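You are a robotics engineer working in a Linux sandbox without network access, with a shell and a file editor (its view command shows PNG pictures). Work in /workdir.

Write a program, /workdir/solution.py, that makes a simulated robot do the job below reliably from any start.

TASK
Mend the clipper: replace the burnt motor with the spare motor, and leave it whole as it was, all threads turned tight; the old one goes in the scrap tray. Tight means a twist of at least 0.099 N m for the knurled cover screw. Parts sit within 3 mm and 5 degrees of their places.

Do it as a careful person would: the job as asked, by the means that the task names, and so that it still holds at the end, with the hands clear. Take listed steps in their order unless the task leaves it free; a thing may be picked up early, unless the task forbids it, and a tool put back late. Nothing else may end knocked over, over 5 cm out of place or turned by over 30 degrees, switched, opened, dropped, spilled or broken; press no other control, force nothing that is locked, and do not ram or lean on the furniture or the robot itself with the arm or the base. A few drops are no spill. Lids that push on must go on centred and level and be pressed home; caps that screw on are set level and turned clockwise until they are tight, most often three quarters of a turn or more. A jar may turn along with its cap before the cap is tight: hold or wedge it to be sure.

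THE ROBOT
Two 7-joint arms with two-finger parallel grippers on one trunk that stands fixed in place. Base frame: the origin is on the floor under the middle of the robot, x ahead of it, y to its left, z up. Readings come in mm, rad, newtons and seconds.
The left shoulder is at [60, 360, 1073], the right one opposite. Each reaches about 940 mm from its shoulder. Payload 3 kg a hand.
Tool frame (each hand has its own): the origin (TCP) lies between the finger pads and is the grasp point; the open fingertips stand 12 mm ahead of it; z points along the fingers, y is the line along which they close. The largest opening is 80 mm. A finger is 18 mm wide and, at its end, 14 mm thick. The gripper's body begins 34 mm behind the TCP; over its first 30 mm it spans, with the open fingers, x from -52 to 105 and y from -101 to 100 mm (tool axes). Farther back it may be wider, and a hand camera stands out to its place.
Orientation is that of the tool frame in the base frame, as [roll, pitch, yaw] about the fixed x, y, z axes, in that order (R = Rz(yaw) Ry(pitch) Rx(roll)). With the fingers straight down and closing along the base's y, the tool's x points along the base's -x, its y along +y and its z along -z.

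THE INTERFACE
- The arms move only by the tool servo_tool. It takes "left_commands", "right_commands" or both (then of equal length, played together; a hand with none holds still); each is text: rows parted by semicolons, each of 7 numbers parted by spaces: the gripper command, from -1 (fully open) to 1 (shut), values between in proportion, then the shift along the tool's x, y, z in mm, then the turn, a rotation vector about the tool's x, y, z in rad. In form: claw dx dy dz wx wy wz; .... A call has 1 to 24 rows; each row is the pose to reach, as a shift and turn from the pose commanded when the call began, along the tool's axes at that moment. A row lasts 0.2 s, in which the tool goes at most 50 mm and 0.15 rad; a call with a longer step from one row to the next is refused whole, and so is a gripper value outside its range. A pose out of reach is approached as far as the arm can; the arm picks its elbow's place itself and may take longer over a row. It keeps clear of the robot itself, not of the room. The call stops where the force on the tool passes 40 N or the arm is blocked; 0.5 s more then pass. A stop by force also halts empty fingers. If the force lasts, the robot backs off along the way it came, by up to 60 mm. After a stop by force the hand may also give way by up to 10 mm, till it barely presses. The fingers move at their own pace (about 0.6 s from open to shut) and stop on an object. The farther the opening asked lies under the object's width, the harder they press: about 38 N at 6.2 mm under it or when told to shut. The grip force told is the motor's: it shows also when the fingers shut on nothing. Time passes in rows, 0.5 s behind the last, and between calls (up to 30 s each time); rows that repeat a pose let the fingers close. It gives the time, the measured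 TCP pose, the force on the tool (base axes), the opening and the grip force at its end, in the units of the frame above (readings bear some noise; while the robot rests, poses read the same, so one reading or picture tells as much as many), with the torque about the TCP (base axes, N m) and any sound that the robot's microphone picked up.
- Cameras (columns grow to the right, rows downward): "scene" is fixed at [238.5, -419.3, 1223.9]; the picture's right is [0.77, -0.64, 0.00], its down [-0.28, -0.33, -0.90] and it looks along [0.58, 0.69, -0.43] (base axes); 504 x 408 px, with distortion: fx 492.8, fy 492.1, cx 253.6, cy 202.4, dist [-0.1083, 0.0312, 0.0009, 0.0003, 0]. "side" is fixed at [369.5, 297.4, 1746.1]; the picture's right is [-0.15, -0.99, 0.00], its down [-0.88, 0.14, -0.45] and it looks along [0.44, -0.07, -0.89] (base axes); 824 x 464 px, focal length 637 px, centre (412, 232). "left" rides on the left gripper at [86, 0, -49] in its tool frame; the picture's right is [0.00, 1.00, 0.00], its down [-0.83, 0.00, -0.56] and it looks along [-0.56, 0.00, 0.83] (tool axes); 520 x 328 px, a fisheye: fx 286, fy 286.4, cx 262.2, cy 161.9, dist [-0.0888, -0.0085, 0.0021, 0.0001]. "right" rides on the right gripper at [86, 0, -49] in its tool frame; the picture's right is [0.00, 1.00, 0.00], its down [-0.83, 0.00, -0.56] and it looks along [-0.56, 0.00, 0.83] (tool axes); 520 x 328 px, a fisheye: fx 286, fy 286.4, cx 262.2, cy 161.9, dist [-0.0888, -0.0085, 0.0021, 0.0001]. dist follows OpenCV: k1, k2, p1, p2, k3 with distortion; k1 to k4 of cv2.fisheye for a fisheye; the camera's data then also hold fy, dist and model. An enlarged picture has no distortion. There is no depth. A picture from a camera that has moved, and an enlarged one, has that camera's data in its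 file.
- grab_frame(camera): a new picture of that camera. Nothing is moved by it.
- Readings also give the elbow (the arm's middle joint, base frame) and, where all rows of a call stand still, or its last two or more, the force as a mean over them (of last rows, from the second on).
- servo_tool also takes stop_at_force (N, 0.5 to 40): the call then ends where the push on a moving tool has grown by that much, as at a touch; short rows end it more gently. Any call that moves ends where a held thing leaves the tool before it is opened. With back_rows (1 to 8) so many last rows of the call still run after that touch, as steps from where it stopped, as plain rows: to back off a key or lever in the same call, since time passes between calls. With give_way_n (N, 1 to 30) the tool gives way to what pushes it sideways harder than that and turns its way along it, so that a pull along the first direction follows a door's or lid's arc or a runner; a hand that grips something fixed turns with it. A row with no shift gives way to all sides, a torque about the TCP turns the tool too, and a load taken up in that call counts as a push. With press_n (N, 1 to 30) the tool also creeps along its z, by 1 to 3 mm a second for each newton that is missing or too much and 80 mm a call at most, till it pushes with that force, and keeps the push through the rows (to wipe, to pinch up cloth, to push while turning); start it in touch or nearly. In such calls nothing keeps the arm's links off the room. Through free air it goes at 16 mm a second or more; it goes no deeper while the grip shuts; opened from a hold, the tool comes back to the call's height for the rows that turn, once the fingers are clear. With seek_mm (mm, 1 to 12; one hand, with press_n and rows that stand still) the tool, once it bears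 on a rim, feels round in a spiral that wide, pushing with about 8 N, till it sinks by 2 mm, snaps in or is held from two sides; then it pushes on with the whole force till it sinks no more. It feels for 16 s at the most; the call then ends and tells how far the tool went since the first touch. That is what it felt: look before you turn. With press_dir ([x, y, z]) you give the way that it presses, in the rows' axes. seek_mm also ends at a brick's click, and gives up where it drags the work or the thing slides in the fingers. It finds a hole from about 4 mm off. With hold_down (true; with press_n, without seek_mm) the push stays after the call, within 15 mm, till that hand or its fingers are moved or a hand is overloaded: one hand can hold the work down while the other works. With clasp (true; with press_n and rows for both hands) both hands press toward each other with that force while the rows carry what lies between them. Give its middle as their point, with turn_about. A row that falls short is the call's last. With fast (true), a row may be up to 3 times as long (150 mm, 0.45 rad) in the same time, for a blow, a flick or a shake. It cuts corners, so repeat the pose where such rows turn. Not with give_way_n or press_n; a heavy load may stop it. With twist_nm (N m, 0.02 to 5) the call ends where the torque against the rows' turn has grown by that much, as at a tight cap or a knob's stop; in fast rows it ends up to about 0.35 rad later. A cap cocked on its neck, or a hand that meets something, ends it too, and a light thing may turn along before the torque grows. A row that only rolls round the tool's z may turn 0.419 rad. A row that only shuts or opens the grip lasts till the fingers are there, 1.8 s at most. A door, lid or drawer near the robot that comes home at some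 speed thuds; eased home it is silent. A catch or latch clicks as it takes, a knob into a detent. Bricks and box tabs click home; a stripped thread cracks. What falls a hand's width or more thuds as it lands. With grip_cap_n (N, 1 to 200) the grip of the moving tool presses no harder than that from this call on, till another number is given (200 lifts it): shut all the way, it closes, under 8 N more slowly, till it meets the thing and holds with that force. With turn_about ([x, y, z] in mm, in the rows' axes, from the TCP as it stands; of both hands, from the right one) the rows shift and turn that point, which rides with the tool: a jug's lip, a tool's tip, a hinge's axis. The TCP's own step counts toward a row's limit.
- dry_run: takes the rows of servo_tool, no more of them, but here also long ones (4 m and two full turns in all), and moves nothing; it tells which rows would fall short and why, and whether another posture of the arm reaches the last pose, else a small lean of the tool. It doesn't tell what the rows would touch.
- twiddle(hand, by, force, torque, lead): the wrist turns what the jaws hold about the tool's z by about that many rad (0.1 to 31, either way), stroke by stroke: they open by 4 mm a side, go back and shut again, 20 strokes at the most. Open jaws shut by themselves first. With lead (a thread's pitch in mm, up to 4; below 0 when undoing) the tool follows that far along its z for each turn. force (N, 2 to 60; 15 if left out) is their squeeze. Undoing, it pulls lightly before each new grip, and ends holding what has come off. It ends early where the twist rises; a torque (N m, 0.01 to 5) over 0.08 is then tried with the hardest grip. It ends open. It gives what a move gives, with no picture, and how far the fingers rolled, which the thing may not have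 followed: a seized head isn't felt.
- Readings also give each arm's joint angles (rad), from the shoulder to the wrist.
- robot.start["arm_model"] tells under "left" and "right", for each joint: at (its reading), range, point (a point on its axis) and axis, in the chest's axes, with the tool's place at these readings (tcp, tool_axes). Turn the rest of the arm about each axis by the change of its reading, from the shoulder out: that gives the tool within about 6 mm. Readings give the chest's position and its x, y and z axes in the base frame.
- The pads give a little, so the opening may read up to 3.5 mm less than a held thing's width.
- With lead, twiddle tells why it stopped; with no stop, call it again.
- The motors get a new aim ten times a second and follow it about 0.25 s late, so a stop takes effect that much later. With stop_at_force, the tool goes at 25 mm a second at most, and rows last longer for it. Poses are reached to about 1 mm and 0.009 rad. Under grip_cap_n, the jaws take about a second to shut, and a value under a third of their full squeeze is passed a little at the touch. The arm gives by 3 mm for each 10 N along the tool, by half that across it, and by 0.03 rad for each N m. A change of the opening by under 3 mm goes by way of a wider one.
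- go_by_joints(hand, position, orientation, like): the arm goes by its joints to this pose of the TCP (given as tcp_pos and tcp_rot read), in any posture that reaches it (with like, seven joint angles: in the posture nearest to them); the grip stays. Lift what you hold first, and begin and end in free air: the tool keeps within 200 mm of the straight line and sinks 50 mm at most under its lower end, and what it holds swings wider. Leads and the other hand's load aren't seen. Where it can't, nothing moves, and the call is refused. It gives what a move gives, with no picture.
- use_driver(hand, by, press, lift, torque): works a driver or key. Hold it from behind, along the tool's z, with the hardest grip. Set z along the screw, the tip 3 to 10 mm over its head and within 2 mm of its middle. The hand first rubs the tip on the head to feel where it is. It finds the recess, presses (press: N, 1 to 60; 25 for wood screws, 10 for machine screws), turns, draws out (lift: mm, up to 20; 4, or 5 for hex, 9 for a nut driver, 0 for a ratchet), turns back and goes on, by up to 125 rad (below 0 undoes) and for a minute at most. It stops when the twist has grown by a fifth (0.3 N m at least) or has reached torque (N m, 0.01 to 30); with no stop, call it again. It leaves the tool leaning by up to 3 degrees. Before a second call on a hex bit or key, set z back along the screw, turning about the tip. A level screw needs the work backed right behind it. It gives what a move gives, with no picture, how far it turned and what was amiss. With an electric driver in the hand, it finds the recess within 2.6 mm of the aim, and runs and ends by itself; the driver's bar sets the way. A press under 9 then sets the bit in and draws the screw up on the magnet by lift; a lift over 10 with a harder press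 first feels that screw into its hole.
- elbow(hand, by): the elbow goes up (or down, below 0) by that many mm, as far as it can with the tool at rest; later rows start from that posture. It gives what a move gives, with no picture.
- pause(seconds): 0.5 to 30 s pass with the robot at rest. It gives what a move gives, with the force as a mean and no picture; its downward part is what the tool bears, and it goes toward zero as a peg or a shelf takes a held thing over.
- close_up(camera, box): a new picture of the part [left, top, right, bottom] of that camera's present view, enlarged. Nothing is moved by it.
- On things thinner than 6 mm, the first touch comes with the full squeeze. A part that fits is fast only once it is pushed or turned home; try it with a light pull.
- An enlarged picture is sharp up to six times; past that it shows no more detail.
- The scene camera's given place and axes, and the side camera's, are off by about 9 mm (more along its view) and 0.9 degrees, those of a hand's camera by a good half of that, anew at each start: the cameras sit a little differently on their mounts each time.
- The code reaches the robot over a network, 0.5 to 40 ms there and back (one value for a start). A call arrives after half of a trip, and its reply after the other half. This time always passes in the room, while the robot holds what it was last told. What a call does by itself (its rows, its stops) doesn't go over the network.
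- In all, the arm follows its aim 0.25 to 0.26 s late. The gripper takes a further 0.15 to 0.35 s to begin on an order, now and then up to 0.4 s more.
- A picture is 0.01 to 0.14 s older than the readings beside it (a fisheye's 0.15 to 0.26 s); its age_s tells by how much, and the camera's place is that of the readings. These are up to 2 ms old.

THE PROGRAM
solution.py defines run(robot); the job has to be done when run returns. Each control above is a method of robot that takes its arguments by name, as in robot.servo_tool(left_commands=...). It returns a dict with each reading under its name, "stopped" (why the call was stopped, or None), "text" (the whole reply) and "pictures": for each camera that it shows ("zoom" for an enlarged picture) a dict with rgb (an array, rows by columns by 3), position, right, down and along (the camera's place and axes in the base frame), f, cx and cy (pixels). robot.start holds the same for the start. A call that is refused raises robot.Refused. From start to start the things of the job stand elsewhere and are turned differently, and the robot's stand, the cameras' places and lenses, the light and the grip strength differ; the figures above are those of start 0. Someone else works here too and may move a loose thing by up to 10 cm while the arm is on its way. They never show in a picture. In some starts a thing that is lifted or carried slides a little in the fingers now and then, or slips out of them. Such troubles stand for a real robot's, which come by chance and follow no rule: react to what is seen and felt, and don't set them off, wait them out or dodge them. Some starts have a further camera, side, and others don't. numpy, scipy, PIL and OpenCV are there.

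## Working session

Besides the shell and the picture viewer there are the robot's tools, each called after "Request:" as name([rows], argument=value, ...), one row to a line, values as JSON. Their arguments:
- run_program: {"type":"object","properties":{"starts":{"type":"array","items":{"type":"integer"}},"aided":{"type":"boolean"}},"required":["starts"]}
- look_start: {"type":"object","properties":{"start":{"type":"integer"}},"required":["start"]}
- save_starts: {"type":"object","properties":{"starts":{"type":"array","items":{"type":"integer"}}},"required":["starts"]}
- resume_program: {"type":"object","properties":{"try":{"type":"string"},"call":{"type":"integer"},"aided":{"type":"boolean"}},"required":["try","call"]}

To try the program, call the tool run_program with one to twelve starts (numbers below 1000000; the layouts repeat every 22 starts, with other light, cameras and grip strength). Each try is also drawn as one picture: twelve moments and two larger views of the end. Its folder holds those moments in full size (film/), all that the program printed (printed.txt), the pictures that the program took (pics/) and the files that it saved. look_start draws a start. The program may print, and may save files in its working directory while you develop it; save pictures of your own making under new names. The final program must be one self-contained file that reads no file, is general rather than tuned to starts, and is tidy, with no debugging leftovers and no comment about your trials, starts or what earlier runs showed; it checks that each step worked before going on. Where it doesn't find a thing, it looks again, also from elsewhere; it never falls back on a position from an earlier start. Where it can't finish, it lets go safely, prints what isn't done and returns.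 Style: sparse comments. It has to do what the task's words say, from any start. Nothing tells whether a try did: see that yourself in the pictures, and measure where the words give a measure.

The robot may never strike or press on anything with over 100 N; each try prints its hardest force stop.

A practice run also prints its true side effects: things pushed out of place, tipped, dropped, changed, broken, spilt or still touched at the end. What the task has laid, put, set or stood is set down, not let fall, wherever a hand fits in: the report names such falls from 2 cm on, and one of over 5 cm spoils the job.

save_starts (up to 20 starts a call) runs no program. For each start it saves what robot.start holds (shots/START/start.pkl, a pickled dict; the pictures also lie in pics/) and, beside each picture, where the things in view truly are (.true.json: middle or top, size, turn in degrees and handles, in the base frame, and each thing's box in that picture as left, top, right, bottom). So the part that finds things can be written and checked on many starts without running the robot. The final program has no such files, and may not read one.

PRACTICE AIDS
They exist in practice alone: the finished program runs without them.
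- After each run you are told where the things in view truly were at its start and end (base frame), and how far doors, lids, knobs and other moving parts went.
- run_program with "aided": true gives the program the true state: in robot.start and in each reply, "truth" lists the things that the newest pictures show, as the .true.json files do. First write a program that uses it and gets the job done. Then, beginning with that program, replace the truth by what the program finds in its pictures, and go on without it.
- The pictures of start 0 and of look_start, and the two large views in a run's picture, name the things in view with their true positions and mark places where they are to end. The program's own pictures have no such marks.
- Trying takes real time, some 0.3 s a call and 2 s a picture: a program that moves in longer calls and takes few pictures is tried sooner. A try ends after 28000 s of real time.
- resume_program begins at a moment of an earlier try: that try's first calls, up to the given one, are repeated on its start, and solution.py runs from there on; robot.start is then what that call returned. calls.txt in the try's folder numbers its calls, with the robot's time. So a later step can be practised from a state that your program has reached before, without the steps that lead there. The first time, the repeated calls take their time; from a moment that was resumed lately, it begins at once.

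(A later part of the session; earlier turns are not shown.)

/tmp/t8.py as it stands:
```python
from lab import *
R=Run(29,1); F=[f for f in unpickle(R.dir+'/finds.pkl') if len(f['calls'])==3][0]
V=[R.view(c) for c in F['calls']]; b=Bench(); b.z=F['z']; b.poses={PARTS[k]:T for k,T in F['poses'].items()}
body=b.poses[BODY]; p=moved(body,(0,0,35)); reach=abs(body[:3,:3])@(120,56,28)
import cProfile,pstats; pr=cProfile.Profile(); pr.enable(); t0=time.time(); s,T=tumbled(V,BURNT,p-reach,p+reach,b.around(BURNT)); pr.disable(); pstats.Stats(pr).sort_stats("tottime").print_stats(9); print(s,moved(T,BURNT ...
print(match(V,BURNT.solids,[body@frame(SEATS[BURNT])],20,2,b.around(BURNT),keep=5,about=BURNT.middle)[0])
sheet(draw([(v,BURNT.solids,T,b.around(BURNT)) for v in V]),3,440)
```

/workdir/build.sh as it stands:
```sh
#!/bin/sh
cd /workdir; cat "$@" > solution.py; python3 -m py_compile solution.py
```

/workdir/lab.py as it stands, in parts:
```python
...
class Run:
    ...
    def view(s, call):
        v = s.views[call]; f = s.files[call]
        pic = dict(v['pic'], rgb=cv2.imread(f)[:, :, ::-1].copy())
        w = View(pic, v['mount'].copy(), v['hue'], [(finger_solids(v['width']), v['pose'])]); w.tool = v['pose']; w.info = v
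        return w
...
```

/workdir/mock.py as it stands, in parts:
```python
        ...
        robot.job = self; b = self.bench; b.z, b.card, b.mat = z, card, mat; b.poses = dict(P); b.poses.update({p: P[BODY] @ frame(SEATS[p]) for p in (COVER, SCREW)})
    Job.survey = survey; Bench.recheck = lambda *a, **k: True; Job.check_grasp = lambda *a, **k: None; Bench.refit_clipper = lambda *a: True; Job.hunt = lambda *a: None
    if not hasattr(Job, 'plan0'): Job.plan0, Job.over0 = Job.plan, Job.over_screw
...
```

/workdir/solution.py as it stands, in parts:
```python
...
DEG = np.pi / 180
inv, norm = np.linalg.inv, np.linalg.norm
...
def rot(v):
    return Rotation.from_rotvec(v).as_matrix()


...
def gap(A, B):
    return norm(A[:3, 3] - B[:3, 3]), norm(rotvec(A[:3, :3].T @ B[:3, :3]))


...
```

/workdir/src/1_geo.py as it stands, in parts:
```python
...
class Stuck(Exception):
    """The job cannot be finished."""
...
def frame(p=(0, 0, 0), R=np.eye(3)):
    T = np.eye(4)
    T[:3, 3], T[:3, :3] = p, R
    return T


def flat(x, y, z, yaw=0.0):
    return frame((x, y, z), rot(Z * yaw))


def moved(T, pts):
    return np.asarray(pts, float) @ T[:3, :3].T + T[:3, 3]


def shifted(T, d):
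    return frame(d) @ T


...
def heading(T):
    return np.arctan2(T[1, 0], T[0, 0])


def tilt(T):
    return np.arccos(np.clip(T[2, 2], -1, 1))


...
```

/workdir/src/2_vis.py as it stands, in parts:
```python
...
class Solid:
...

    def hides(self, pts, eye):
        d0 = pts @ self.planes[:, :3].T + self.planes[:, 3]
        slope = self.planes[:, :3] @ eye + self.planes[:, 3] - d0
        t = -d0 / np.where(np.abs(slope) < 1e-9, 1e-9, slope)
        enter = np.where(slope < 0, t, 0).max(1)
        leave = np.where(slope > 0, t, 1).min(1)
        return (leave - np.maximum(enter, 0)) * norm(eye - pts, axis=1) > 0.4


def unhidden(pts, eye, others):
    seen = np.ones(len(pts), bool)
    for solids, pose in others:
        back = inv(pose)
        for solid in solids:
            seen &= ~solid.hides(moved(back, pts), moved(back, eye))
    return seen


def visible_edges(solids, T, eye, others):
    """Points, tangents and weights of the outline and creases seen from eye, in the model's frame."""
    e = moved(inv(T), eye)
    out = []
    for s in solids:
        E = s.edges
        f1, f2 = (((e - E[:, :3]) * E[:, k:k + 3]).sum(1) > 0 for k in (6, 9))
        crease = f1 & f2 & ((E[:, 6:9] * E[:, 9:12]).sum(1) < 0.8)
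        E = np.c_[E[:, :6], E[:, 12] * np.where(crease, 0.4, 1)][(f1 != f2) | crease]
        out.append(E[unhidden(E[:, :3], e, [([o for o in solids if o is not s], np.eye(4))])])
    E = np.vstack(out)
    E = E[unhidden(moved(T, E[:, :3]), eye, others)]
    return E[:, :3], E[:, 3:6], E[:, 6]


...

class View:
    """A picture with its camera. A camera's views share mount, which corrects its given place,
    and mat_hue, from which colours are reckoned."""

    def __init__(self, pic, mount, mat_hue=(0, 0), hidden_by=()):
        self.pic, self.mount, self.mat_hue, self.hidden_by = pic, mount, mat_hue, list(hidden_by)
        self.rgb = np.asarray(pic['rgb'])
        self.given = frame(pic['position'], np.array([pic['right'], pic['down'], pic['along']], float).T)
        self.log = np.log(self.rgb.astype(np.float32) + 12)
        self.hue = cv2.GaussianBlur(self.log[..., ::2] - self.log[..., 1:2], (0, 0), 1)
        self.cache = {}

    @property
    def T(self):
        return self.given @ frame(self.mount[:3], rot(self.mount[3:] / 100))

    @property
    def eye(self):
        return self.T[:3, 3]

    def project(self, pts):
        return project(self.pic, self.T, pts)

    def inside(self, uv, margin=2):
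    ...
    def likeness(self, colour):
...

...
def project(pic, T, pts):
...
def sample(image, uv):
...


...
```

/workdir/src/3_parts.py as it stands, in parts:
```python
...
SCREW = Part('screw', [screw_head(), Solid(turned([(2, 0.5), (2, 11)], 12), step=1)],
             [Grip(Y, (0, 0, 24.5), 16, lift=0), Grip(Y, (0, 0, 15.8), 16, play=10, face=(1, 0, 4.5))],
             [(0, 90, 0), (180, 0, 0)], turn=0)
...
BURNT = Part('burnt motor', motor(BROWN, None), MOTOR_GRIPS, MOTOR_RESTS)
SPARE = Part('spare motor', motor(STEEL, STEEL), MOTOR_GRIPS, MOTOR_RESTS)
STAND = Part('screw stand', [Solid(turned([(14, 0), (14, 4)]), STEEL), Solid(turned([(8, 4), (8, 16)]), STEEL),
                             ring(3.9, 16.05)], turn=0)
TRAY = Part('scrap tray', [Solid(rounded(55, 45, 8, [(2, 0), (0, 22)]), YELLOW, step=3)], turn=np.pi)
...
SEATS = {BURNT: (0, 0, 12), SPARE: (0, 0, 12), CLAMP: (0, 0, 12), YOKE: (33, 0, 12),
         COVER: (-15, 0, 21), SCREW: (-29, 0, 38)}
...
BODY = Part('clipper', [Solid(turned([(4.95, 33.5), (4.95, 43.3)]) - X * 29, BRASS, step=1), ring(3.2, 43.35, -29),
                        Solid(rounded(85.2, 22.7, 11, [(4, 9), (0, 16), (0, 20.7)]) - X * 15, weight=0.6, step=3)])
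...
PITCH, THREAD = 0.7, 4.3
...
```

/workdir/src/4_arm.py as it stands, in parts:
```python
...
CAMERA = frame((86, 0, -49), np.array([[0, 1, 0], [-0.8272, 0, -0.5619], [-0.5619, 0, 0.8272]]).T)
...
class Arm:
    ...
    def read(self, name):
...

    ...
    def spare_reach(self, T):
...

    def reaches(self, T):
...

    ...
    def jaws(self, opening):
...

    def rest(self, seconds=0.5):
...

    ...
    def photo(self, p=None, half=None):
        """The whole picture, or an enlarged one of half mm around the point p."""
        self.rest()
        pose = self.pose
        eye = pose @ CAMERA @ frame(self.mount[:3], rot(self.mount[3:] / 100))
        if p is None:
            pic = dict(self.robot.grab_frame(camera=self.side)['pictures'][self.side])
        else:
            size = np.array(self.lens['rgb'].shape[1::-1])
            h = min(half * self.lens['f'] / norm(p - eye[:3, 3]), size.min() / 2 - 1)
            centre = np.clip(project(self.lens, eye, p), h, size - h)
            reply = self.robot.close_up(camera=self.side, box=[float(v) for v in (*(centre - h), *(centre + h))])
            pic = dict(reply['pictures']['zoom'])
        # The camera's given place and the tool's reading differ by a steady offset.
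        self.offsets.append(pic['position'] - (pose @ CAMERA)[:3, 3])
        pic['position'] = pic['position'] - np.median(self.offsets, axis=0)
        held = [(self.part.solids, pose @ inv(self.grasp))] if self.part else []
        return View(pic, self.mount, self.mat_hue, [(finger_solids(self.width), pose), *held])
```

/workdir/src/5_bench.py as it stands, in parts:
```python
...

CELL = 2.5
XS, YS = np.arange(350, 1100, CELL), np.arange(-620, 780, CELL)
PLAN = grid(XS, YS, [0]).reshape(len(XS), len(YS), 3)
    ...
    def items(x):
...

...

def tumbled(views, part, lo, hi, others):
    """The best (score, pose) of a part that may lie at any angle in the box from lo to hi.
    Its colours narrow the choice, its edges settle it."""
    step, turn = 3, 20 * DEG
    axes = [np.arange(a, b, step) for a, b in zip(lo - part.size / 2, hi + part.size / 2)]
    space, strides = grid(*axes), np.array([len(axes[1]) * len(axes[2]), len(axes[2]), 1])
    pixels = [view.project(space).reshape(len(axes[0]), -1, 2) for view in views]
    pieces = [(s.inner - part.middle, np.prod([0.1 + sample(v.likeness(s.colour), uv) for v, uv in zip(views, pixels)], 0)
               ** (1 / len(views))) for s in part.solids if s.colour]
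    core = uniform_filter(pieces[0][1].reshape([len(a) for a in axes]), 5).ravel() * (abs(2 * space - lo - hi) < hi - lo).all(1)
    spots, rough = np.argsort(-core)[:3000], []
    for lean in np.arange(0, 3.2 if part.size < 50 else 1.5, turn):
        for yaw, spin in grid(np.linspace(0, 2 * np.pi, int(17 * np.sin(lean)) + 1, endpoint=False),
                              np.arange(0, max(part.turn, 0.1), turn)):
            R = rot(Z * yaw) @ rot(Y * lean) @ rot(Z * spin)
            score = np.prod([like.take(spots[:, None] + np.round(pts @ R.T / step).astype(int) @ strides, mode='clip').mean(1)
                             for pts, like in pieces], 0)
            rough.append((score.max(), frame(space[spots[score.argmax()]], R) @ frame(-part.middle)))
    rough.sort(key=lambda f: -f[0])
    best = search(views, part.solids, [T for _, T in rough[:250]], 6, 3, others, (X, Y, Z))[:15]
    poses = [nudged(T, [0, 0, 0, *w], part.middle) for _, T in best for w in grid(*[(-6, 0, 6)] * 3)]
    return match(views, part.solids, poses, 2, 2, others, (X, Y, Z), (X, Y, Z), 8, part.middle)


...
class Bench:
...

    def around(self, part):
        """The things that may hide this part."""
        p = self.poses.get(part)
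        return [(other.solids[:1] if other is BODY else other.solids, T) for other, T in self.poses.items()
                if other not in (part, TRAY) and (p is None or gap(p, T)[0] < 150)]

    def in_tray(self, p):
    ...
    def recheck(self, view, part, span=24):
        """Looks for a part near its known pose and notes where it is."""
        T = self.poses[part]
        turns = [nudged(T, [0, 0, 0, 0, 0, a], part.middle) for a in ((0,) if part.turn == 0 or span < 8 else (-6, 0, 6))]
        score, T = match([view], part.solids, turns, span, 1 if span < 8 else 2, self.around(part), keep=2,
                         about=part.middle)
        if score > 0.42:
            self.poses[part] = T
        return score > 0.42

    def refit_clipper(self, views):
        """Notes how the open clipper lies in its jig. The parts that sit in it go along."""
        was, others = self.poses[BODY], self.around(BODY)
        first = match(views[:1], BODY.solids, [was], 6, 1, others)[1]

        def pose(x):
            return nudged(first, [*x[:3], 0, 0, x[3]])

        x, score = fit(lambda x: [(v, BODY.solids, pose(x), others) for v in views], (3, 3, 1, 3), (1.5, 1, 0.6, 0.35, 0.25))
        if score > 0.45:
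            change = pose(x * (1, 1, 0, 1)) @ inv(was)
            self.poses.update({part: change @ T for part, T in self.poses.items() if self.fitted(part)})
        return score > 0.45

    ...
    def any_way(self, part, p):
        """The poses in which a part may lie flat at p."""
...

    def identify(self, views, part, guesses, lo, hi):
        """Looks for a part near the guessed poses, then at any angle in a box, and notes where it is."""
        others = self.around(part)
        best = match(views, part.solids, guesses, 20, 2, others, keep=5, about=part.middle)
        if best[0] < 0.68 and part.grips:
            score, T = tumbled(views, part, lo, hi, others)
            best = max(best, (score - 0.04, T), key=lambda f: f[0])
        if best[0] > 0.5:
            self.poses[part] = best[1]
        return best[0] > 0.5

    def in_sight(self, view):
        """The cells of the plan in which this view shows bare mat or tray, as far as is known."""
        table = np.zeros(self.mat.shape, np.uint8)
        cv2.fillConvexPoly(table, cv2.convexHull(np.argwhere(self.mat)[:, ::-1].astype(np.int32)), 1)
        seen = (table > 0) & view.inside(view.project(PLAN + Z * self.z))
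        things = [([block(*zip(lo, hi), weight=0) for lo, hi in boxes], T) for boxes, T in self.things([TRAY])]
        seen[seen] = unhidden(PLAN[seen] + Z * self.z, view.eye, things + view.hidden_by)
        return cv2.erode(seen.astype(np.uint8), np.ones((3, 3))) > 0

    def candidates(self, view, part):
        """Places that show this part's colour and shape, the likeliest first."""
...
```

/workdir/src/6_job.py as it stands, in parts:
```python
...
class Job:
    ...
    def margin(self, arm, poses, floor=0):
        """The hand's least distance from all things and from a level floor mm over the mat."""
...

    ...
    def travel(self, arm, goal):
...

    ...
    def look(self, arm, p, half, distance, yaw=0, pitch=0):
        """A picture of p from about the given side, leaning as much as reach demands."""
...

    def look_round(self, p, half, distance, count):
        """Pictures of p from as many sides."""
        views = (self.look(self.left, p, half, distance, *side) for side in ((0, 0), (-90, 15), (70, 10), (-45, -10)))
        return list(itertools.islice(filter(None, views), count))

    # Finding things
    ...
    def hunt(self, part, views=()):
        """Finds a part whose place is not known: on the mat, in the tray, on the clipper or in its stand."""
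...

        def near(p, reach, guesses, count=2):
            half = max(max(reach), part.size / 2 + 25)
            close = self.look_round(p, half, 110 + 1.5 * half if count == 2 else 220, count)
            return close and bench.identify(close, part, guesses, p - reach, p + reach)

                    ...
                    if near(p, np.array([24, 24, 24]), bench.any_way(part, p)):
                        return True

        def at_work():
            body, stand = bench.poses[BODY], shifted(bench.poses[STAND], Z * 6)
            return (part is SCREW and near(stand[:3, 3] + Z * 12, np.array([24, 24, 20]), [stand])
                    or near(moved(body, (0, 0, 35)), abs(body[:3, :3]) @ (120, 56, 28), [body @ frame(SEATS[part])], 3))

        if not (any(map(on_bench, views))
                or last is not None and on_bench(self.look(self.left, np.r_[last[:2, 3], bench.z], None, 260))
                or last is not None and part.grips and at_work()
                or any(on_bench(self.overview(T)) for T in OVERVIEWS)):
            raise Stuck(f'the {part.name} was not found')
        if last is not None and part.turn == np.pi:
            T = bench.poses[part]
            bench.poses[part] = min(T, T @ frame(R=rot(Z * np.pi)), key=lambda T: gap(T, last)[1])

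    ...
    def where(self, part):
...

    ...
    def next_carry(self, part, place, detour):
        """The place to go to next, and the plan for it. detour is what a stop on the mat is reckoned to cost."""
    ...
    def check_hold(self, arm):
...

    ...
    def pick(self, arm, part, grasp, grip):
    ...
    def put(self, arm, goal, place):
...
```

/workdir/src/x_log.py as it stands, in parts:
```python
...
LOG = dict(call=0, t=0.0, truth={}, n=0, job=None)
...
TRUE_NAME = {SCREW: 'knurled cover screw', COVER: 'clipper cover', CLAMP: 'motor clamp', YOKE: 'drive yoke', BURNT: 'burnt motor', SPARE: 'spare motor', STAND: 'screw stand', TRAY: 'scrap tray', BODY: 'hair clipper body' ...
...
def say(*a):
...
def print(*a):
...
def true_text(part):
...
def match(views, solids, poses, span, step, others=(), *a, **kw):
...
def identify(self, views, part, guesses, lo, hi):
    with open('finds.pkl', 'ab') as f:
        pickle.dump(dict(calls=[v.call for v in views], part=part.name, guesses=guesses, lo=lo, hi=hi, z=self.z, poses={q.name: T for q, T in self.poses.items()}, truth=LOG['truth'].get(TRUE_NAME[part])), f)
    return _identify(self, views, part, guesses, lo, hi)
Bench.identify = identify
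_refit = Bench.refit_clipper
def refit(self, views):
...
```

```bash
cd /workdir; python3 - <<'E'
s=open('src/2_vis.py').read()
a=s.index("def unhidden("); b=s.index("def visible_edges")
s=s[:a]+'''def unhidden(pts, eye, others):
    seen = np.ones(len(pts), bool)
    for solids, pose in others:
        ends = (np.vstack([pts, eye]) - pose[:3, 3]) @ pose[:3, :3]
        lo, hi = ends.min(0), ends.max(0)
        for solid in solids:
            if (lo < solid.hi).all() and (hi > solid.lo).all():
                seen &= ~solid.hides(ends[:-1], ends[-1])
    return seen


'''+s[b:]
a=s.index("    def hides("); b=s.index("def unhidden(")
s=s[:a]+'''    def hides(self, pts, eye):
        normals, offsets = self.planes[:, :3], self.planes[:, 3:]
        d0 = normals @ pts.T + offsets
        slope = normals @ eye[:, None] + offsets - d0 + 1e-9
        t, entering = -d0 / slope, slope < 0
        depth = np.where(entering, 1, t).min(0, initial=1) - np.where(entering, t, 0).max(0, initial=0)
        return depth * norm(eye - pts, axis=1) > 0.4


'''+s[b:]
s=s.replace('''    @property
    def T(self):
        return self.given @ frame(self.mount[:3], rot(self.mount[3:] / 100))
''','''    @property
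    def T(self):
        return self.given @ correction(*self.mount)
''').replace('''class View:''','''@functools.lru_cache
def correction(*mount):
    return frame(mount[:3], rot(np.array(mount[3:]) / 100))


class View:''')
open('src/2_vis.py','w').write(s)
s=open('src/4_arm.py').read()
s=s.replace("eye = pose @ CAMERA @ frame(self.mount[:3], rot(self.mount[3:] / 100))","eye = pose @ CAMERA @ correction(*self.mount)")
open('src/4_arm.py','w').write(s)
E
OMP_NUM_THREADS=1 ./py /tmp/t8.py | cut -c1-150 | grep -v '^$'
```

```text
         3936874 function calls in 30.894 seconds
   Ordered by: internal time
   List reduced from 178 to 9 due to restriction <9>
   ncalls  tottime  percall  cumtime  percall filename:lineno(function)
   566920    5.606    0.000    5.606    0.000 {method 'reduce' of 'numpy.ufunc' objects}
    18381    3.186    0.000   12.484    0.001 /workdir/src/2_vis.py:48(unhidden)
    18691    3.059    0.000    3.115    0.000 /workdir/src/2_vis.py:165(project)
    17539    2.128    0.000    3.072    0.000 /workdir/src/2_vis.py:39(hides)
     2085    1.777    0.001    4.417    0.002 /workdir/src/2_vis.py:137(strength)
     8053    1.349    0.000    1.349    0.000 {remap}
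     2085    1.013    0.000    9.133    0.004 /workdir/src/2_vis.py:59(visible_edges)
     1989    0.755    0.000   10.282    0.005 /workdir/src/2_vis.py:117(tint)
0.4854560716103738 [793.03 144.34 763.45] -93.18564187749011 72.41112585035042 30.902418851852417 {'name': 'burnt motor', 'centre': [791.0, 145.0, 764
0.5739043281676242
```

```bash
cd /workdir; python3 - <<'E'
s=open('src/5_bench.py').read()
a=s.index("def tumbled("); b=s.index("    for lean in np.arange(0, 3.2")
s=s[:a]+'''def lattice(lo, hi):
    return np.stack(np.meshgrid(*map(np.arange, lo, hi, [VOXEL] * 3), indexing='ij'), -1)


def coloured(views, colour, space):
    """How well all views show a colour at each point of a lattice."""
    like = [0.1 + sample(view.likeness(colour), view.project(space.reshape(len(space), -1, 3))) for view in views]
    return (np.prod(like, 0) ** (1 / len(views))).reshape(space.shape[:3])


def coloured_spots(views, part, lo, hi):
    """The few points in a box round which all views show the part's colour."""
    space, found = lattice(lo, hi), []
    like = uniform_filter(coloured(views, part.solids[0].colour, space), int(np.median(part.hi - part.lo) / VOXEL / 1.3))
    while like.max() > 0.25 and len(found) < 3:
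        found.append(space.reshape(-1, 3)[like.argmax()])
        like[norm(space - found[-1], axis=3) < 30] = 0
    return found


def tumbled(views, part, p, others):
    """The best (score, pose) of a part that may lie at any angle near p. Colours narrow the choice, edges settle it."""
    space, turn = lattice(p - 24 - part.size / 2, p + 24 + part.size / 2), 20 * DEG
    strides = np.array(space.strides[:3]) // space.strides[2]
    pieces = [(s.inner - part.middle, coloured(views, s.colour, space)) for s in part.solids if s.colour]
    core = uniform_filter(pieces[0][1], 5) * (abs(space - p) < 24).all(3)
    spots, rough = np.argsort(-core, axis=None)[:2000], []
'''+s[b:]
s=s.replace("np.round(pts @ R.T / step)","np.round(pts @ R.T / VOXEL)").replace("frame(space[spots[score.argmax()]], R)","frame(space.reshape(-1, 3)[spots[score.argmax()]], R)")
s=s.replace("CELL = 2.5\n","CELL, VOXEL = 2.5, 3.0\n")
a=s.index("    def identify("); b=s.index("    def in_sight(")
s=s[:a]+'''    def identify(self, views, part, p, any_angle):
        """Looks for a part near p, lying flat or in its seat or, if asked, at any angle. Notes where it is."""
        others, homes = self.around(part, p), [self.poses[BODY] @ frame(SEATS[part])] if part in SEATS else []
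        if part is SCREW:
            homes += [shifted(homes[0], Z * THREAD), shifted(self.poses[STAND], Z * 6)]
        guesses = self.any_way(part, p) + [T for T in homes if norm(moved(T, part.middle) - p) < 30]
        score, T = match(views, part.solids, guesses, 20, 2, others, keep=5, about=part.middle)
        if score < 0.68 and any_angle:
            other, odd = tumbled(views, part, p, others)
            score, T = (other, odd) if other > score + 0.04 else (score, T)
        if score > (0.5 if any_angle or not part.grips else 0.68):
            self.poses[part] = T
        return part in self.poses

'''+s[b:]
s=s.replace('''    def around(self, part):
        """The things that may hide this part."""
        p = self.poses.get(part)
        return [(other.solids[:1] if other is BODY else other.solids, T) for other, T in self.poses.items()
                if other not in (part, TRAY) and (p is None or gap(p, T)[0] < 150)]
''','''    def around(self, part, p):
        """The things that may hide this part at p."""
        return [(other.solids[:1] if other is BODY else other.solids, T) for other, T in self.poses.items()
                if other not in (part, TRAY) and norm(p - T[:3, 3]) < 60 + (other.size + part.size) / 2]
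''').replace("self.around(part), keep=2,","self.around(part, T[:3, 3]), keep=2,").replace("was, others = self.poses[BODY], self.around(BODY)","was = self.poses[BODY]\n        others = self.around(BODY, was[:3, 3])")
open('src/5_bench.py','w').write(s)

s=open('src/6_job.py').read()
a=s.index("        def near(p, reach"); b=s.index("        if not (any(map(on_bench")
s=s[:a]+'''        def near(p):
            if sum(norm(p - q) < 20 for q in tried) < 2:
                tried.append(p)
                sides = self.look_round(p, part.size / 2 + 25, 130 + part.size)
                close = list(itertools.islice(sides, 2))
                return close and (bench.identify(close, part, p, False)
                                  or part.grips and bench.identify(close + list(sides), part, p, True))

        def on_bench(view):
            return view and any(map(near, bench.candidates(view, part)[:2]))

        def at_work():
            body = bench.poses[BODY]
            p, reach = moved(body, (0, 0, 32)), abs(body[:3, :3]) @ (125, 60, 25)
            wide = list(itertools.islice(self.look_round(p, 115, 220), 3))
            homes = [bench.poses[STAND][:3, 3] + Z * 16, moved(body, SEATS[SCREW]) + Z * 12] if part is SCREW else []
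            return wide and any(map(near, homes + coloured_spots(wide, part, p - reach, p + reach)))

'''+s[b:]
s=s.replace('''    def look_round(self, p, half, distance, count):
        """Pictures of p from as many sides."""
        views = (self.look(self.left, p, half, distance, *side) for side in ((0, 0), (-90, 15), (70, 10), (-45, -10)))
        return list(itertools.islice(filter(None, views), count))
''','''    def look_round(self, p, half, distance):
        """Yields pictures of p from one side after another."""
        sides = (0, 0), (-90, 15), (-150, 0), (70, 10)
        return filter(None, (self.look(self.left, p, half, distance, *side) for side in sides))
''')
open('src/6_job.py','w').write(s)

s=open('src/x_log.py').read()
s=s.replace("def identify(self, views, part, guesses, lo, hi):","def identify(self, views, part, p, any_angle):").replace("guesses=guesses, lo=lo, hi=hi,","p=p, any_angle=any_angle,").replace("part, guesses, lo, hi)","part, p, any_angle)")
s=s.replace("_refit = Bench","""_spots = coloured_spots
def coloured_spots(views, part, lo, hi):
    r = _spots(views, part, lo, hi); say('   spots', *r, true_text(part), [v.call for v in views])
    with open('spots.pkl', 'ab') as f:
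        pickle.dump(dict(calls=[v.call for v in views], part=part.name, lo=lo, hi=hi, poses={q.name: T for q, T in LOG['job'].bench.poses.items()}, truth=LOG['truth'].get(TRUE_NAME[part])), f)
    return r
_refit = Bench""")
open('src/x_log.py','w').write(s)
E
cat > src/x_drop.py <<'E'


# ---- practice harness: lets motors fall on purpose ----
def drop_trial(self, part, rng, over):
    bench = self.bench; self.spoilt = []
    for attempt in range(6):
        try:
            if part not in bench.poses and not self.holder: self.hunt(part)
            if self.holder is self.left: break
            way, (arm, grasp, grip, goal) = self.next_carry(part, self.seat if part is SPARE else self.between, 20)
            if not arm.part: self.pick(arm, part, grasp, grip)
            if arm is self.left and tilt(self.where(part)) < 0.1 and (part is BURNT or way == self.seat): break
            self.put(arm, goal, way)
        except Setback as e: print('H', part.name, e)
    else: raise Stuck('harness gave up')
    arm, body = self.left, bench.poses[BODY]
    for _ in range(200):
        if over == 'seat': G = body @ flat(rng.uniform(-3, 6), rng.uniform(-6, 6), rng.uniform(30, 60), rng.uniform(-0.2, 0.2))
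        elif over == 'clipper': G = body @ flat(rng.uniform(-10, 110), rng.uniform(-35, 35), rng.uniform(40, 62), rng.uniform(-0.7, 0.7))
        else: G = bench.poses[TRAY] @ flat(rng.uniform(-60, 60), rng.uniform(-50, 50), rng.uniform(36, 60), rng.uniform(-3, 3))
        if arm.reaches(G @ arm.grasp) and arm.spare_reach(G @ arm.grasp) > 10 and self.margin(arm, [G @ arm.grasp]) > 4: break
    else: G = body @ flat(0, 0, 50)
    self.travel(arm, G @ arm.grasp); arm.rest()
    say('DROP', part.name, over, (inv(body) @ G)[:3, 3])
    arm.jaws(50); arm.jaws(0)
    try: self.check_hold(arm)
    except Setback: say('FOUND', moved(bench.poses[part], part.middle), f'{heading(bench.poses[part]) / DEG:.0f} {tilt(bench.poses[part]) / DEG:.0f}', true_text(part))
def drop_steps(self):
    import functools
    steps = _steps(self); rng = np.random.default_rng(int(abs(self.left.pose[0, 3]) * 1000))
    T = lambda part, over: (f'drop {part.name}', functools.partial(drop_trial, self, part, rng, over))
    return steps[:7] + [T(BURNT, 'seat'), T(BURNT, 'clipper'), steps[7], T(SPARE, 'seat'), T(SPARE, 'clipper')] + steps[8:10]
_steps = Job.steps; Job.steps = drop_steps
E
sed -i 's/Job.hunt = lambda \*a: None/Job.hunt = lambda *a: None/' mock.py; python3 mock.py 8 2>&1 | tail -22; ./build.sh src/[0-9]_*.py src/x_log.py src/x_drop.py
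```

```text
=== layout 8
arc -50 50
screw        1 left z24 lean 0: [800. 280. 772.] yaw -26 reach 51 hand 16 
cover        14 left z17 lean 0: [790.  80. 780.] yaw -90 reach 14 hand 11 -> [695. 285. 759.] yaw -90 reach 152 hand 24 3.7s
clamp        30 left z33 lean 0: [790. 105. 787.] yaw 0 reach 24 hand 35 -> [785. 355. 775.] yaw 0 reach 70 hand 40 1.6s
yoke         14 left z22 lean 0: [790.  72. 776.] yaw -90 reach 11 hand 17 -> [695. 190. 764.] yaw -90 reach 136 hand 28 
burnt motor  39 left z23 lean 7: [789. 105. 777.] yaw -90 reach 45 hand 5 -> [705. -58. 769.] yaw -85 reach 44 hand 30 5.7s
spare motor no plan 4.0s
spare motor  48 right z21 lean 30: [854. -62. 763.] yaw 50 reach 15 hand 11 -> [684.  63. 763.] yaw 60 reach 107 hand 11 1.9s
spare motor  37 left z21 lean 7: [683.  63. 763.] yaw -120 reach 125 hand 34 -> [789. 105. 777.] yaw -90 reach 45 hand 4 1.8s
yoke         6 left z22 lean 0: [695. 190. 764.] yaw -90 reach 136 hand 28 -> [790.  72. 776.] yaw -90 reach 11 hand 17 
clamp        24 left z33 lean 0: [785. 355. 775.] yaw 0 reach 70 hand 40 -> [790. 105. 787.] yaw 0 reach 24 hand 35 
cover        13 left z17 lean 0: [695. 285. 759.] yaw -90 reach 152 hand 24 -> [790.  80. 780.] yaw -90 reach 14 hand 11 
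screw        1 left z24 lean 0: [800. 280. 772.] yaw -16 reach 51 hand 16 -> [790. 134. 808.] yaw -60 reach 35 hand 11 
arc -50 50
The clipper is mended.
calls 262 time 445
```

Request:
run_program(starts=[2,5,11,12,13,15,18,1,3,9,10,14], aided=true)

```text
start 2: the program ran to its end; ended at 1322 s after 516 calls; force stops 0; side effects: none; picture: runs/030_start2/film.png
truly, at the start (base frame, mm): spare motor middle [754.0, -106.0, 752.0], turned 39.0 degrees; clipper cover middle [690.0, 120.0, 778.0], turned -90.0 degrees; knurled cover screw middle [690.0, 134.0, 790.0], turned -90.0 degrees; scrap tray top [637.0, -168.0, 746.0], turned 33.0 degrees; scrap tray middle [637.0, -168.0, 753.0], turned 33.0 degrees; hair clipper body middle [690.0, 105.0, 768.0], turned -90.0 degrees; insulating tape middle [870.0, -420.0, 749.0], turned -90.0 degrees; leaflet middle [821.0, 452.0, 875.0], turned -91.0 degrees
truly, at the end (base frame, mm): spare motor middle [692.0, 105.0, 769.0], turned -116.0 degrees; drive yoke middle [590.0, 175.0, 754.0], turned -90.0 degrees; clipper cover middle [589.0, 308.0, 757.0], turned -90.0 degrees; motor clamp middle [607.0, 445.0, 758.0], turned -90.0 degrees; knurled cover screw middle [700.0, 280.0, 758.0], turned 55.0 degrees; burnt motor middle [636.0, -163.0, 759.0], turned -83.0 degrees; scrap tray top [637.0, -168.0, 746.0], turned 33.0 degrees; leaflet middle [821.0, 452.0, 875.0], turned -91.0 degrees; scrap tray middle [637.0, -168.0, 753.0], turned 33.0 degrees
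[350] burnt motor: it has to be taken again
[515] drop spare motor: the spare motor was not found
[516] Not done: drop spare motor; drop spare motor; find the seat of the spare motor; fit the spare motor

start 5: the program ran to its end; ended at 1626 s after 744 calls; force stops 0; side effects: none; picture: runs/030_start5/film.png
truly, at the start (base frame, mm): spare motor middle [805.0, 10.0, 752.0], turned 121.0 degrees; clipper cover middle [690.0, 120.0, 778.0], turned -90.0 degrees; knurled cover screw middle [690.0, 134.0, 790.0], turned -90.0 degrees; scrap tray top [602.0, -99.0, 746.0], turned -173.0 degrees; leaflet middle [846.0, 457.0, 875.0], turned -90.0 degrees; scrap tray middle [602.0, -99.0, 753.0], turned -173.0 degrees; hair clipper body middle [690.0, 105.0, 768.0], turned -90.0 degrees
truly, at the end (base frame, mm): spare motor middle [590.0, 24.0, 755.0], turned 90.0 degrees; drive yoke middle [664.0, 340.0, 754.0], turned -90.0 degrees; clipper cover middle [590.0, 310.0, 757.0], turned -90.0 degrees; motor clamp middle [590.0, 174.0, 758.0], turned -90.0 degrees; knurled cover screw middle [700.0, 280.0, 758.0], turned 27.0 degrees; burnt motor middle [601.0, -99.0, 756.0], turned 97.0 degrees; scrap tray top [602.0, -99.0, 746.0], turned -173.0 degrees
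[385] spare motor: it has to be taken again
[411] spare motor: it has to be taken again
[439] spare motor: it has to be taken again
[468] spare motor: it has to be taken again
[497] spare motor: it has to be taken again
[524] spare motor: it has to be taken again
[553] spare motor: it has to be taken again
[578] spare motor: it has to be taken again
[605] spare motor: it has to be taken again
[633] spare motor: it has to be taken again
[662] spare motor: it has to be taken again
[688] spare motor: it has to be taken again
[714] spare motor: it has to be taken again
[743] spare motor: it has to be taken again
[743] fit the spare motor: the spare motor could not be put in its place
[744] Not done: fit the spare motor

start 11: the program ran to its end; ended at 1117 s after 516 calls; force stops 0; side effects: none; picture: runs/030_start11/film.png
truly, at the start (base frame, mm): spare motor middle [758.0, -29.0, 752.0], turned 112.0 degrees; clipper cover middle [690.0, 120.0, 778.0], turned -90.0 degrees; knurled cover screw middle [690.0, 134.0, 790.0], turned -90.0 degrees; scrap tray top [639.0, -84.0, 746.0], turned 34.0 degrees; scrap tray middle [639.0, -84.0, 753.0], turned 34.0 degrees; leaflet middle [833.0, 408.0, 875.0], turned -89.0 degrees; hair clipper body middle [690.0, 105.0, 768.0], turned -90.0 degrees; insulating tape middle [870.0, -420.0, 749.0], turned -90.0 degrees
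truly, at the end (base frame, mm): spare motor middle [691.0, 96.0, 764.0], turned -90.0 degrees; drive yoke middle [681.0, 355.0, 754.0], turned -30.0 degrees; clipper cover middle [591.0, 310.0, 757.0], turned -90.0 degrees; motor clamp middle [590.0, 174.0, 758.0], turned -90.0 degrees; knurled cover screw middle [700.0, 280.0, 758.0], turned 122.0 degrees; burnt motor middle [639.0, -87.0, 759.0], turned -174.0 degrees; scrap tray top [640.0, -88.0, 746.0], turned 35.0 degrees; leaflet middle [833.0, 408.0, 875.0], turned -89.0 degrees
[335] burnt motor: it has to be taken again
[479] spare motor: it slipped from the fingers
[516] The clipper is mended.

start 12: the program ran to its end; ended at 1424 s after 532 calls; force stops 0; side effects: none; picture: runs/030_start12/film.png
truly, at the start (base frame, mm): spare motor middle [801.0, -19.0, 752.0], turned -58.0 degrees; clipper cover middle [790.0, 220.0, 778.0], turned -90.0 degrees; knurled cover screw middle [790.0, 234.0, 790.0], turned -90.0 degrees; scrap tray top [702.0, -9.0, 746.0], turned 95.0 degrees; scrap tray middle [702.0, -9.0, 753.0], turned 95.0 degrees; hair clipper body middle [790.0, 205.0, 768.0], turned -90.0 degrees
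truly, at the end (base frame, mm): spare motor middle [783.0, 196.0, 767.0], turned -90.0 degrees; drive yoke middle [770.0, 445.0, 754.0], turned -31.0 degrees; clipper cover middle [694.0, 415.0, 757.0], turned -90.0 degrees; motor clamp middle [695.0, 281.0, 758.0], turned -90.0 degrees; knurled cover screw middle [800.0, 380.0, 758.0], turned 78.0 degrees; burnt motor middle [702.0, -8.0, 756.0], turned -70.0 degrees; scrap tray top [702.0, -9.0, 746.0], turned 95.0 degrees
truly, parts that move: door lever turns from 0 (shut) to 40 (open) degrees: -0 at the start, -0 to -0 on the way, -0 at the end
[342] burnt motor: it was not where it had been
[531] drop spare motor: the spare motor was not found
[532] Not done: drop spare motor; drop spare motor; find the seat of the spare motor; fit the spare motor

start 13: the program ran to its end; ended at 1491 s after 522 calls; force stops 0; side effects: none; picture: runs/030_start13/film.png
truly, at the start (base frame, mm): spare motor middle [731.0, -176.0, 752.0], turned 165.0 degrees; clipper cover middle [690.0, 70.0, 778.0], turned -90.0 degrees; knurled cover screw middle [690.0, 84.0, 790.0], turned -90.0 degrees; scrap tray top [650.0, -275.0, 746.0], turned -90.0 degrees; scrap tray middle [650.0, -275.0, 753.0], turned -90.0 degrees; hair clipper body middle [690.0, 55.0, 768.0], turned -90.0 degrees; leaflet middle [823.0, 393.0, 875.0], turned -91.0 degrees
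truly, at the end (base frame, mm): spare motor middle [690.0, 46.0, 764.0], turned -91.0 degrees; drive yoke middle [665.0, 295.0, 754.0], turned -29.0 degrees; clipper cover middle [590.0, 265.0, 757.0], turned -90.0 degrees; motor clamp middle [590.0, 130.0, 758.0], turned -90.0 degrees; knurled cover screw middle [700.0, 230.0, 758.0], turned 58.0 degrees; burnt motor middle [649.0, -275.0, 756.0], turned -134.0 degrees; scrap tray top [650.0, -275.0, 746.0], turned -90.0 degrees; scrap tray middle [650.0, -275.0, 753.0], turned -90.0 degrees; leaflet middle [823.0, 393.0, 875.0], turned -91.0 degrees
truly, parts that move: door lever turns from 0 (shut) to 40 (open) degrees: -0 at the start, -0 to -0 on the way, -0 at the end
[521] drop spare motor: the spare motor was not found
[522] Not done: drop spare motor; drop spare motor; find the seat of the spare motor; fit the spare motor

start 15: the program ran to its end; ended at 1144 s after 501 calls; force stops 0; side effects: none; picture: runs/030_start15/film.png
truly, at the start (base frame, mm): spare motor middle [830.0, 25.0, 752.0], turned -84.0 degrees; clipper cover middle [740.0, 120.0, 778.0], turned -90.0 degrees; knurled cover screw middle [740.0, 134.0, 790.0], turned -90.0 degrees; scrap tray top [743.0, -120.0, 746.0], turned -117.0 degrees; scrap tray middle [743.0, -120.0, 753.0], turned -117.0 degrees
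truly, at the end (base frame, mm): spare motor middle [740.0, 96.0, 764.0], turned -90.0 degrees; drive yoke middle [742.0, 354.0, 754.0], turned -31.0 degrees; clipper cover middle [650.0, 325.0, 757.0], turned -91.0 degrees; motor clamp middle [634.0, 190.0, 758.0], turned -90.0 degrees; knurled cover screw middle [750.0, 280.0, 758.0], turned 14.0 degrees; burnt motor middle [744.0, -120.0, 756.0], turned -118.0 degrees; scrap tray top [743.0, -120.0, 746.0], turned -117.0 degrees
[501] The clipper is mended.

start 18: the program ran to its end; ended at 595 s after 310 calls; force stops 0; side effects: none; picture: runs/030_start18/film.png
truly, at the start (base frame, mm): spare motor middle [821.0, -38.0, 752.0], turned 90.0 degrees; clipper cover middle [740.0, 120.0, 778.0], turned -90.0 degrees; knurled cover screw middle [740.0, 134.0, 790.0], turned -90.0 degrees; scrap tray top [676.0, -124.0, 746.0], turned 177.0 degrees; scrap tray middle [676.0, -124.0, 753.0], turned 177.0 degrees; insulating tape middle [920.0, -420.0, 749.0], turned -90.0 degrees; hair clipper body middle [740.0, 105.0, 768.0], turned -90.0 degrees
truly, at the end (base frame, mm): spare motor middle [821.0, -38.0, 752.0], turned 90.0 degrees; drive yoke middle [710.0, 414.0, 754.0], turned -89.0 degrees; clipper cover middle [634.0, 309.0, 757.0], turned -90.0 degrees; motor clamp middle [710.0, 339.0, 758.0], turned -90.0 degrees; knurled cover screw middle [751.0, 280.0, 758.0], turned 24.0 degrees; burnt motor middle [804.0, 133.0, 752.0], turned 49.0 degrees; scrap tray top [676.0, -124.0, 746.0], turned 177.0 degrees
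[281] H burnt motor it slipped from the fingers
[309] put the burnt motor in the scrap tray: no way to carry the burnt motor was found
[310] Not done: put the burnt motor in the scrap tray; drop spare motor; drop spare motor; find the seat of the spare motor; fit the spare motor

start 1: the program ran to its end; ended at 976 s after 424 calls; force stops 0; side effects: none; picture: runs/030_start1/film.png
truly, at the start (base frame, mm): spare motor middle [702.0, -48.0, 752.0], turned -44.0 degrees; clipper cover middle [790.0, 170.0, 778.0], turned -90.0 degrees; knurled cover screw middle [790.0, 184.0, 790.0], turned -90.0 degrees; scrap tray top [750.0, -175.0, 746.0], turned -90.0 degrees; scrap tray middle [750.0, -175.0, 753.0], turned -90.0 degrees; leaflet middle [919.0, 495.0, 875.0], turned -84.0 degrees; hair clipper body middle [790.0, 155.0, 768.0], turned -90.0 degrees
truly, at the end (base frame, mm): spare motor middle [702.0, -50.0, 752.0], turned -43.0 degrees; drive yoke middle [772.0, 401.0, 754.0], turned -30.0 degrees; clipper cover middle [695.0, 370.0, 757.0], turned -91.0 degrees; motor clamp middle [695.0, 236.0, 758.0], turned -90.0 degrees; knurled cover screw middle [800.0, 330.0, 758.0], turned 40.0 degrees; burnt motor middle [698.0, 5.0, 752.0], turned -82.0 degrees; scrap tray top [750.0, -175.0, 746.0], turned -90.0 degrees
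[294] H burnt motor it has to be taken again
[319] H burnt motor it has to be taken again
[347] H burnt motor it has to be taken again
[374] H burnt motor it has to be taken again
[403] H burnt motor it has to be taken again
[423] H burnt motor it slipped from the fingers
[423] drop burnt motor: harness gave up
[424] Not done: drop burnt motor; put the burnt motor in the scrap tray; drop spare motor; drop spare motor; find the seat of the spare motor; fit the spare motor

start 3: the program ran to its end; ended at 1386 s after 603 calls; force stops 0; side effects: none; picture: runs/030_start3/film.png
truly, at the start (base frame, mm): spare motor middle [770.0, -101.0, 752.0], turned 162.0 degrees; clipper cover middle [740.0, 70.0, 778.0], turned -90.0 degrees; knurled cover screw middle [740.0, 84.0, 790.0], turned -90.0 degrees; scrap tray top [787.0, -212.0, 746.0], turned -173.0 degrees; scrap tray middle [787.0, -212.0, 753.0], turned -173.0 degrees; hair clipper body middle [740.0, 55.0, 768.0], turned -90.0 degrees
truly, at the end (base frame, mm): spare motor middle [740.0, 44.0, 764.0], turned -90.0 degrees; drive yoke middle [740.0, 310.0, 754.0], turned -31.0 degrees; clipper cover middle [652.0, 281.0, 757.0], turned -90.0 degrees; motor clamp middle [635.0, 145.0, 758.0], turned -90.0 degrees; knurled cover screw middle [750.0, 230.0, 758.0], turned 39.0 degrees; burnt motor middle [785.0, -213.0, 756.0], turned -129.0 degrees; scrap tray top [787.0, -212.0, 746.0], turned -173.0 degrees
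[429] spare motor: it was not where it had been
[454] spare motor: it has to be taken again
[482] spare motor: it has to be taken again
[509] spare motor: it has to be taken again
[535] spare motor: it has to be taken again
[561] spare motor: it has to be taken again
[603] The clipper is mended.

start 9: the program ran to its end; ended at 1461 s after 569 calls; force stops 0; side effects: none; picture: runs/030_start9/film.png
truly, at the start (base frame, mm): spare motor middle [661.0, 41.0, 752.0], turned -111.0 degrees; clipper cover middle [790.0, 120.0, 778.0], turned -90.0 degrees; knurled cover screw middle [790.0, 134.0, 790.0], turned -90.0 degrees; scrap tray top [750.0, -225.0, 746.0], turned -90.0 degrees; scrap tray middle [750.0, -225.0, 753.0], turned -90.0 degrees; hair clipper body middle [790.0, 105.0, 768.0], turned -90.0 degrees; leaflet middle [933.0, 446.0, 875.0], turned -92.0 degrees
truly, at the end (base frame, mm): spare motor middle [788.0, 96.0, 764.0], turned -90.0 degrees; drive yoke middle [771.0, 354.0, 754.0], turned -31.0 degrees; clipper cover middle [694.0, 326.0, 757.0], turned -90.0 degrees; motor clamp middle [697.0, 190.0, 758.0], turned -90.0 degrees; knurled cover screw middle [800.0, 280.0, 758.0], turned 36.0 degrees; burnt motor middle [749.0, -225.0, 756.0], turned -135.0 degrees; scrap tray top [750.0, -225.0, 746.0], turned -90.0 degrees
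[242] H burnt motor it slipped from the fingers
[324] drop burnt motor: it slipped from the fingers
[353] drop burnt motor: it slipped from the fingers
[568] drop spare motor: the spare motor was not found
[569] Not done: drop spare motor; drop spare motor; find the seat of the spare motor; fit the spare motor

start 10: the program ran to its end; ended at 411 s after 223 calls; force stops 0; side effects: none; picture: runs/030_start10/film.png
truly, at the start (base frame, mm): spare motor middle [563.0, 87.0, 752.0], turned -107.0 degrees; clipper cover middle [690.0, 120.0, 778.0], turned -90.0 degrees; knurled cover screw middle [690.0, 134.0, 790.0], turned -90.0 degrees; scrap tray top [650.0, -225.0, 746.0], turned -90.0 degrees; scrap tray middle [650.0, -225.0, 753.0], turned -90.0 degrees; hair clipper body middle [690.0, 105.0, 768.0], turned -90.0 degrees; leaflet middle [845.0, 462.0, 875.0], turned -91.0 degrees
truly, at the end (base frame, mm): spare motor middle [563.0, 87.0, 752.0], turned -107.0 degrees; drive yoke middle [689.0, 72.0, 766.0], turned -90.0 degrees; clipper cover middle [593.0, 312.0, 757.0], turned -91.0 degrees; motor clamp middle [681.0, 355.0, 758.0], turned -90.0 degrees; knurled cover screw middle [700.0, 279.0, 758.0], turned 104.0 degrees; burnt motor middle [689.0, 96.0, 764.0], turned -90.0 degrees; scrap tray top [650.0, -225.0, 746.0], turned -90.0 degrees; scrap tray middle [650.0, -225.0, 753.0], turned -90.0 degrees
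[222] take out the yoke: no way to carry the yoke was found
[223] Not done: take out the yoke; drop burnt motor; drop burnt motor; put the burnt motor in the scrap tray; drop spare motor; drop spare motor; find the seat of the spare motor; fit the spare motor

start 14: the program ran to its end; ended at 1447 s after 554 calls; force stops 0; side effects: none; picture: runs/030_start14/film.png
truly, at the start (base frame, mm): spare motor middle [790.0, -56.0, 752.0], turned -118.0 degrees; clipper cover middle [690.0, 120.0, 778.0], turned -90.0 degrees; knurled cover screw middle [690.0, 134.0, 790.0], turned -90.0 degrees; scrap tray top [650.0, -225.0, 746.0], turned -90.0 degrees; scrap tray middle [650.0, -225.0, 753.0], turned -90.0 degrees; hair clipper body middle [690.0, 105.0, 768.0], turned -90.0 degrees; leaflet middle [811.0, 446.0, 875.0], turned -89.0 degrees; insulating tape middle [870.0, -420.0, 749.0], turned -90.0 degrees
truly, at the end (base frame, mm): spare motor middle [693.0, 95.0, 769.0], turned -72.0 degrees; drive yoke middle [604.0, 445.0, 754.0], turned -90.0 degrees; clipper cover middle [592.0, 310.0, 757.0], turned -91.0 degrees; motor clamp middle [591.0, 174.0, 758.0], turned -90.0 degrees; knurled cover screw middle [700.0, 280.0, 758.0], turned 56.0 degrees; burnt motor middle [649.0, -225.0, 756.0], turned -75.0 degrees; scrap tray top [650.0, -225.0, 746.0], turned -90.0 degrees; scrap tray middle [650.0, -225.0, 753.0], turned -90.0 degrees; leaflet middle [811.0, 446.0, 875.0], turned -89.0 degrees
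[302] H burnt motor it has to be taken again
[367] H spare motor it slipped from the fingers
[407] H spare motor it slipped from the fingers
[553] drop spare motor: the spare motor was not found
[554] Not done: drop spare motor; drop spare motor; find the seat of the spare motor; fit the spare motor
```

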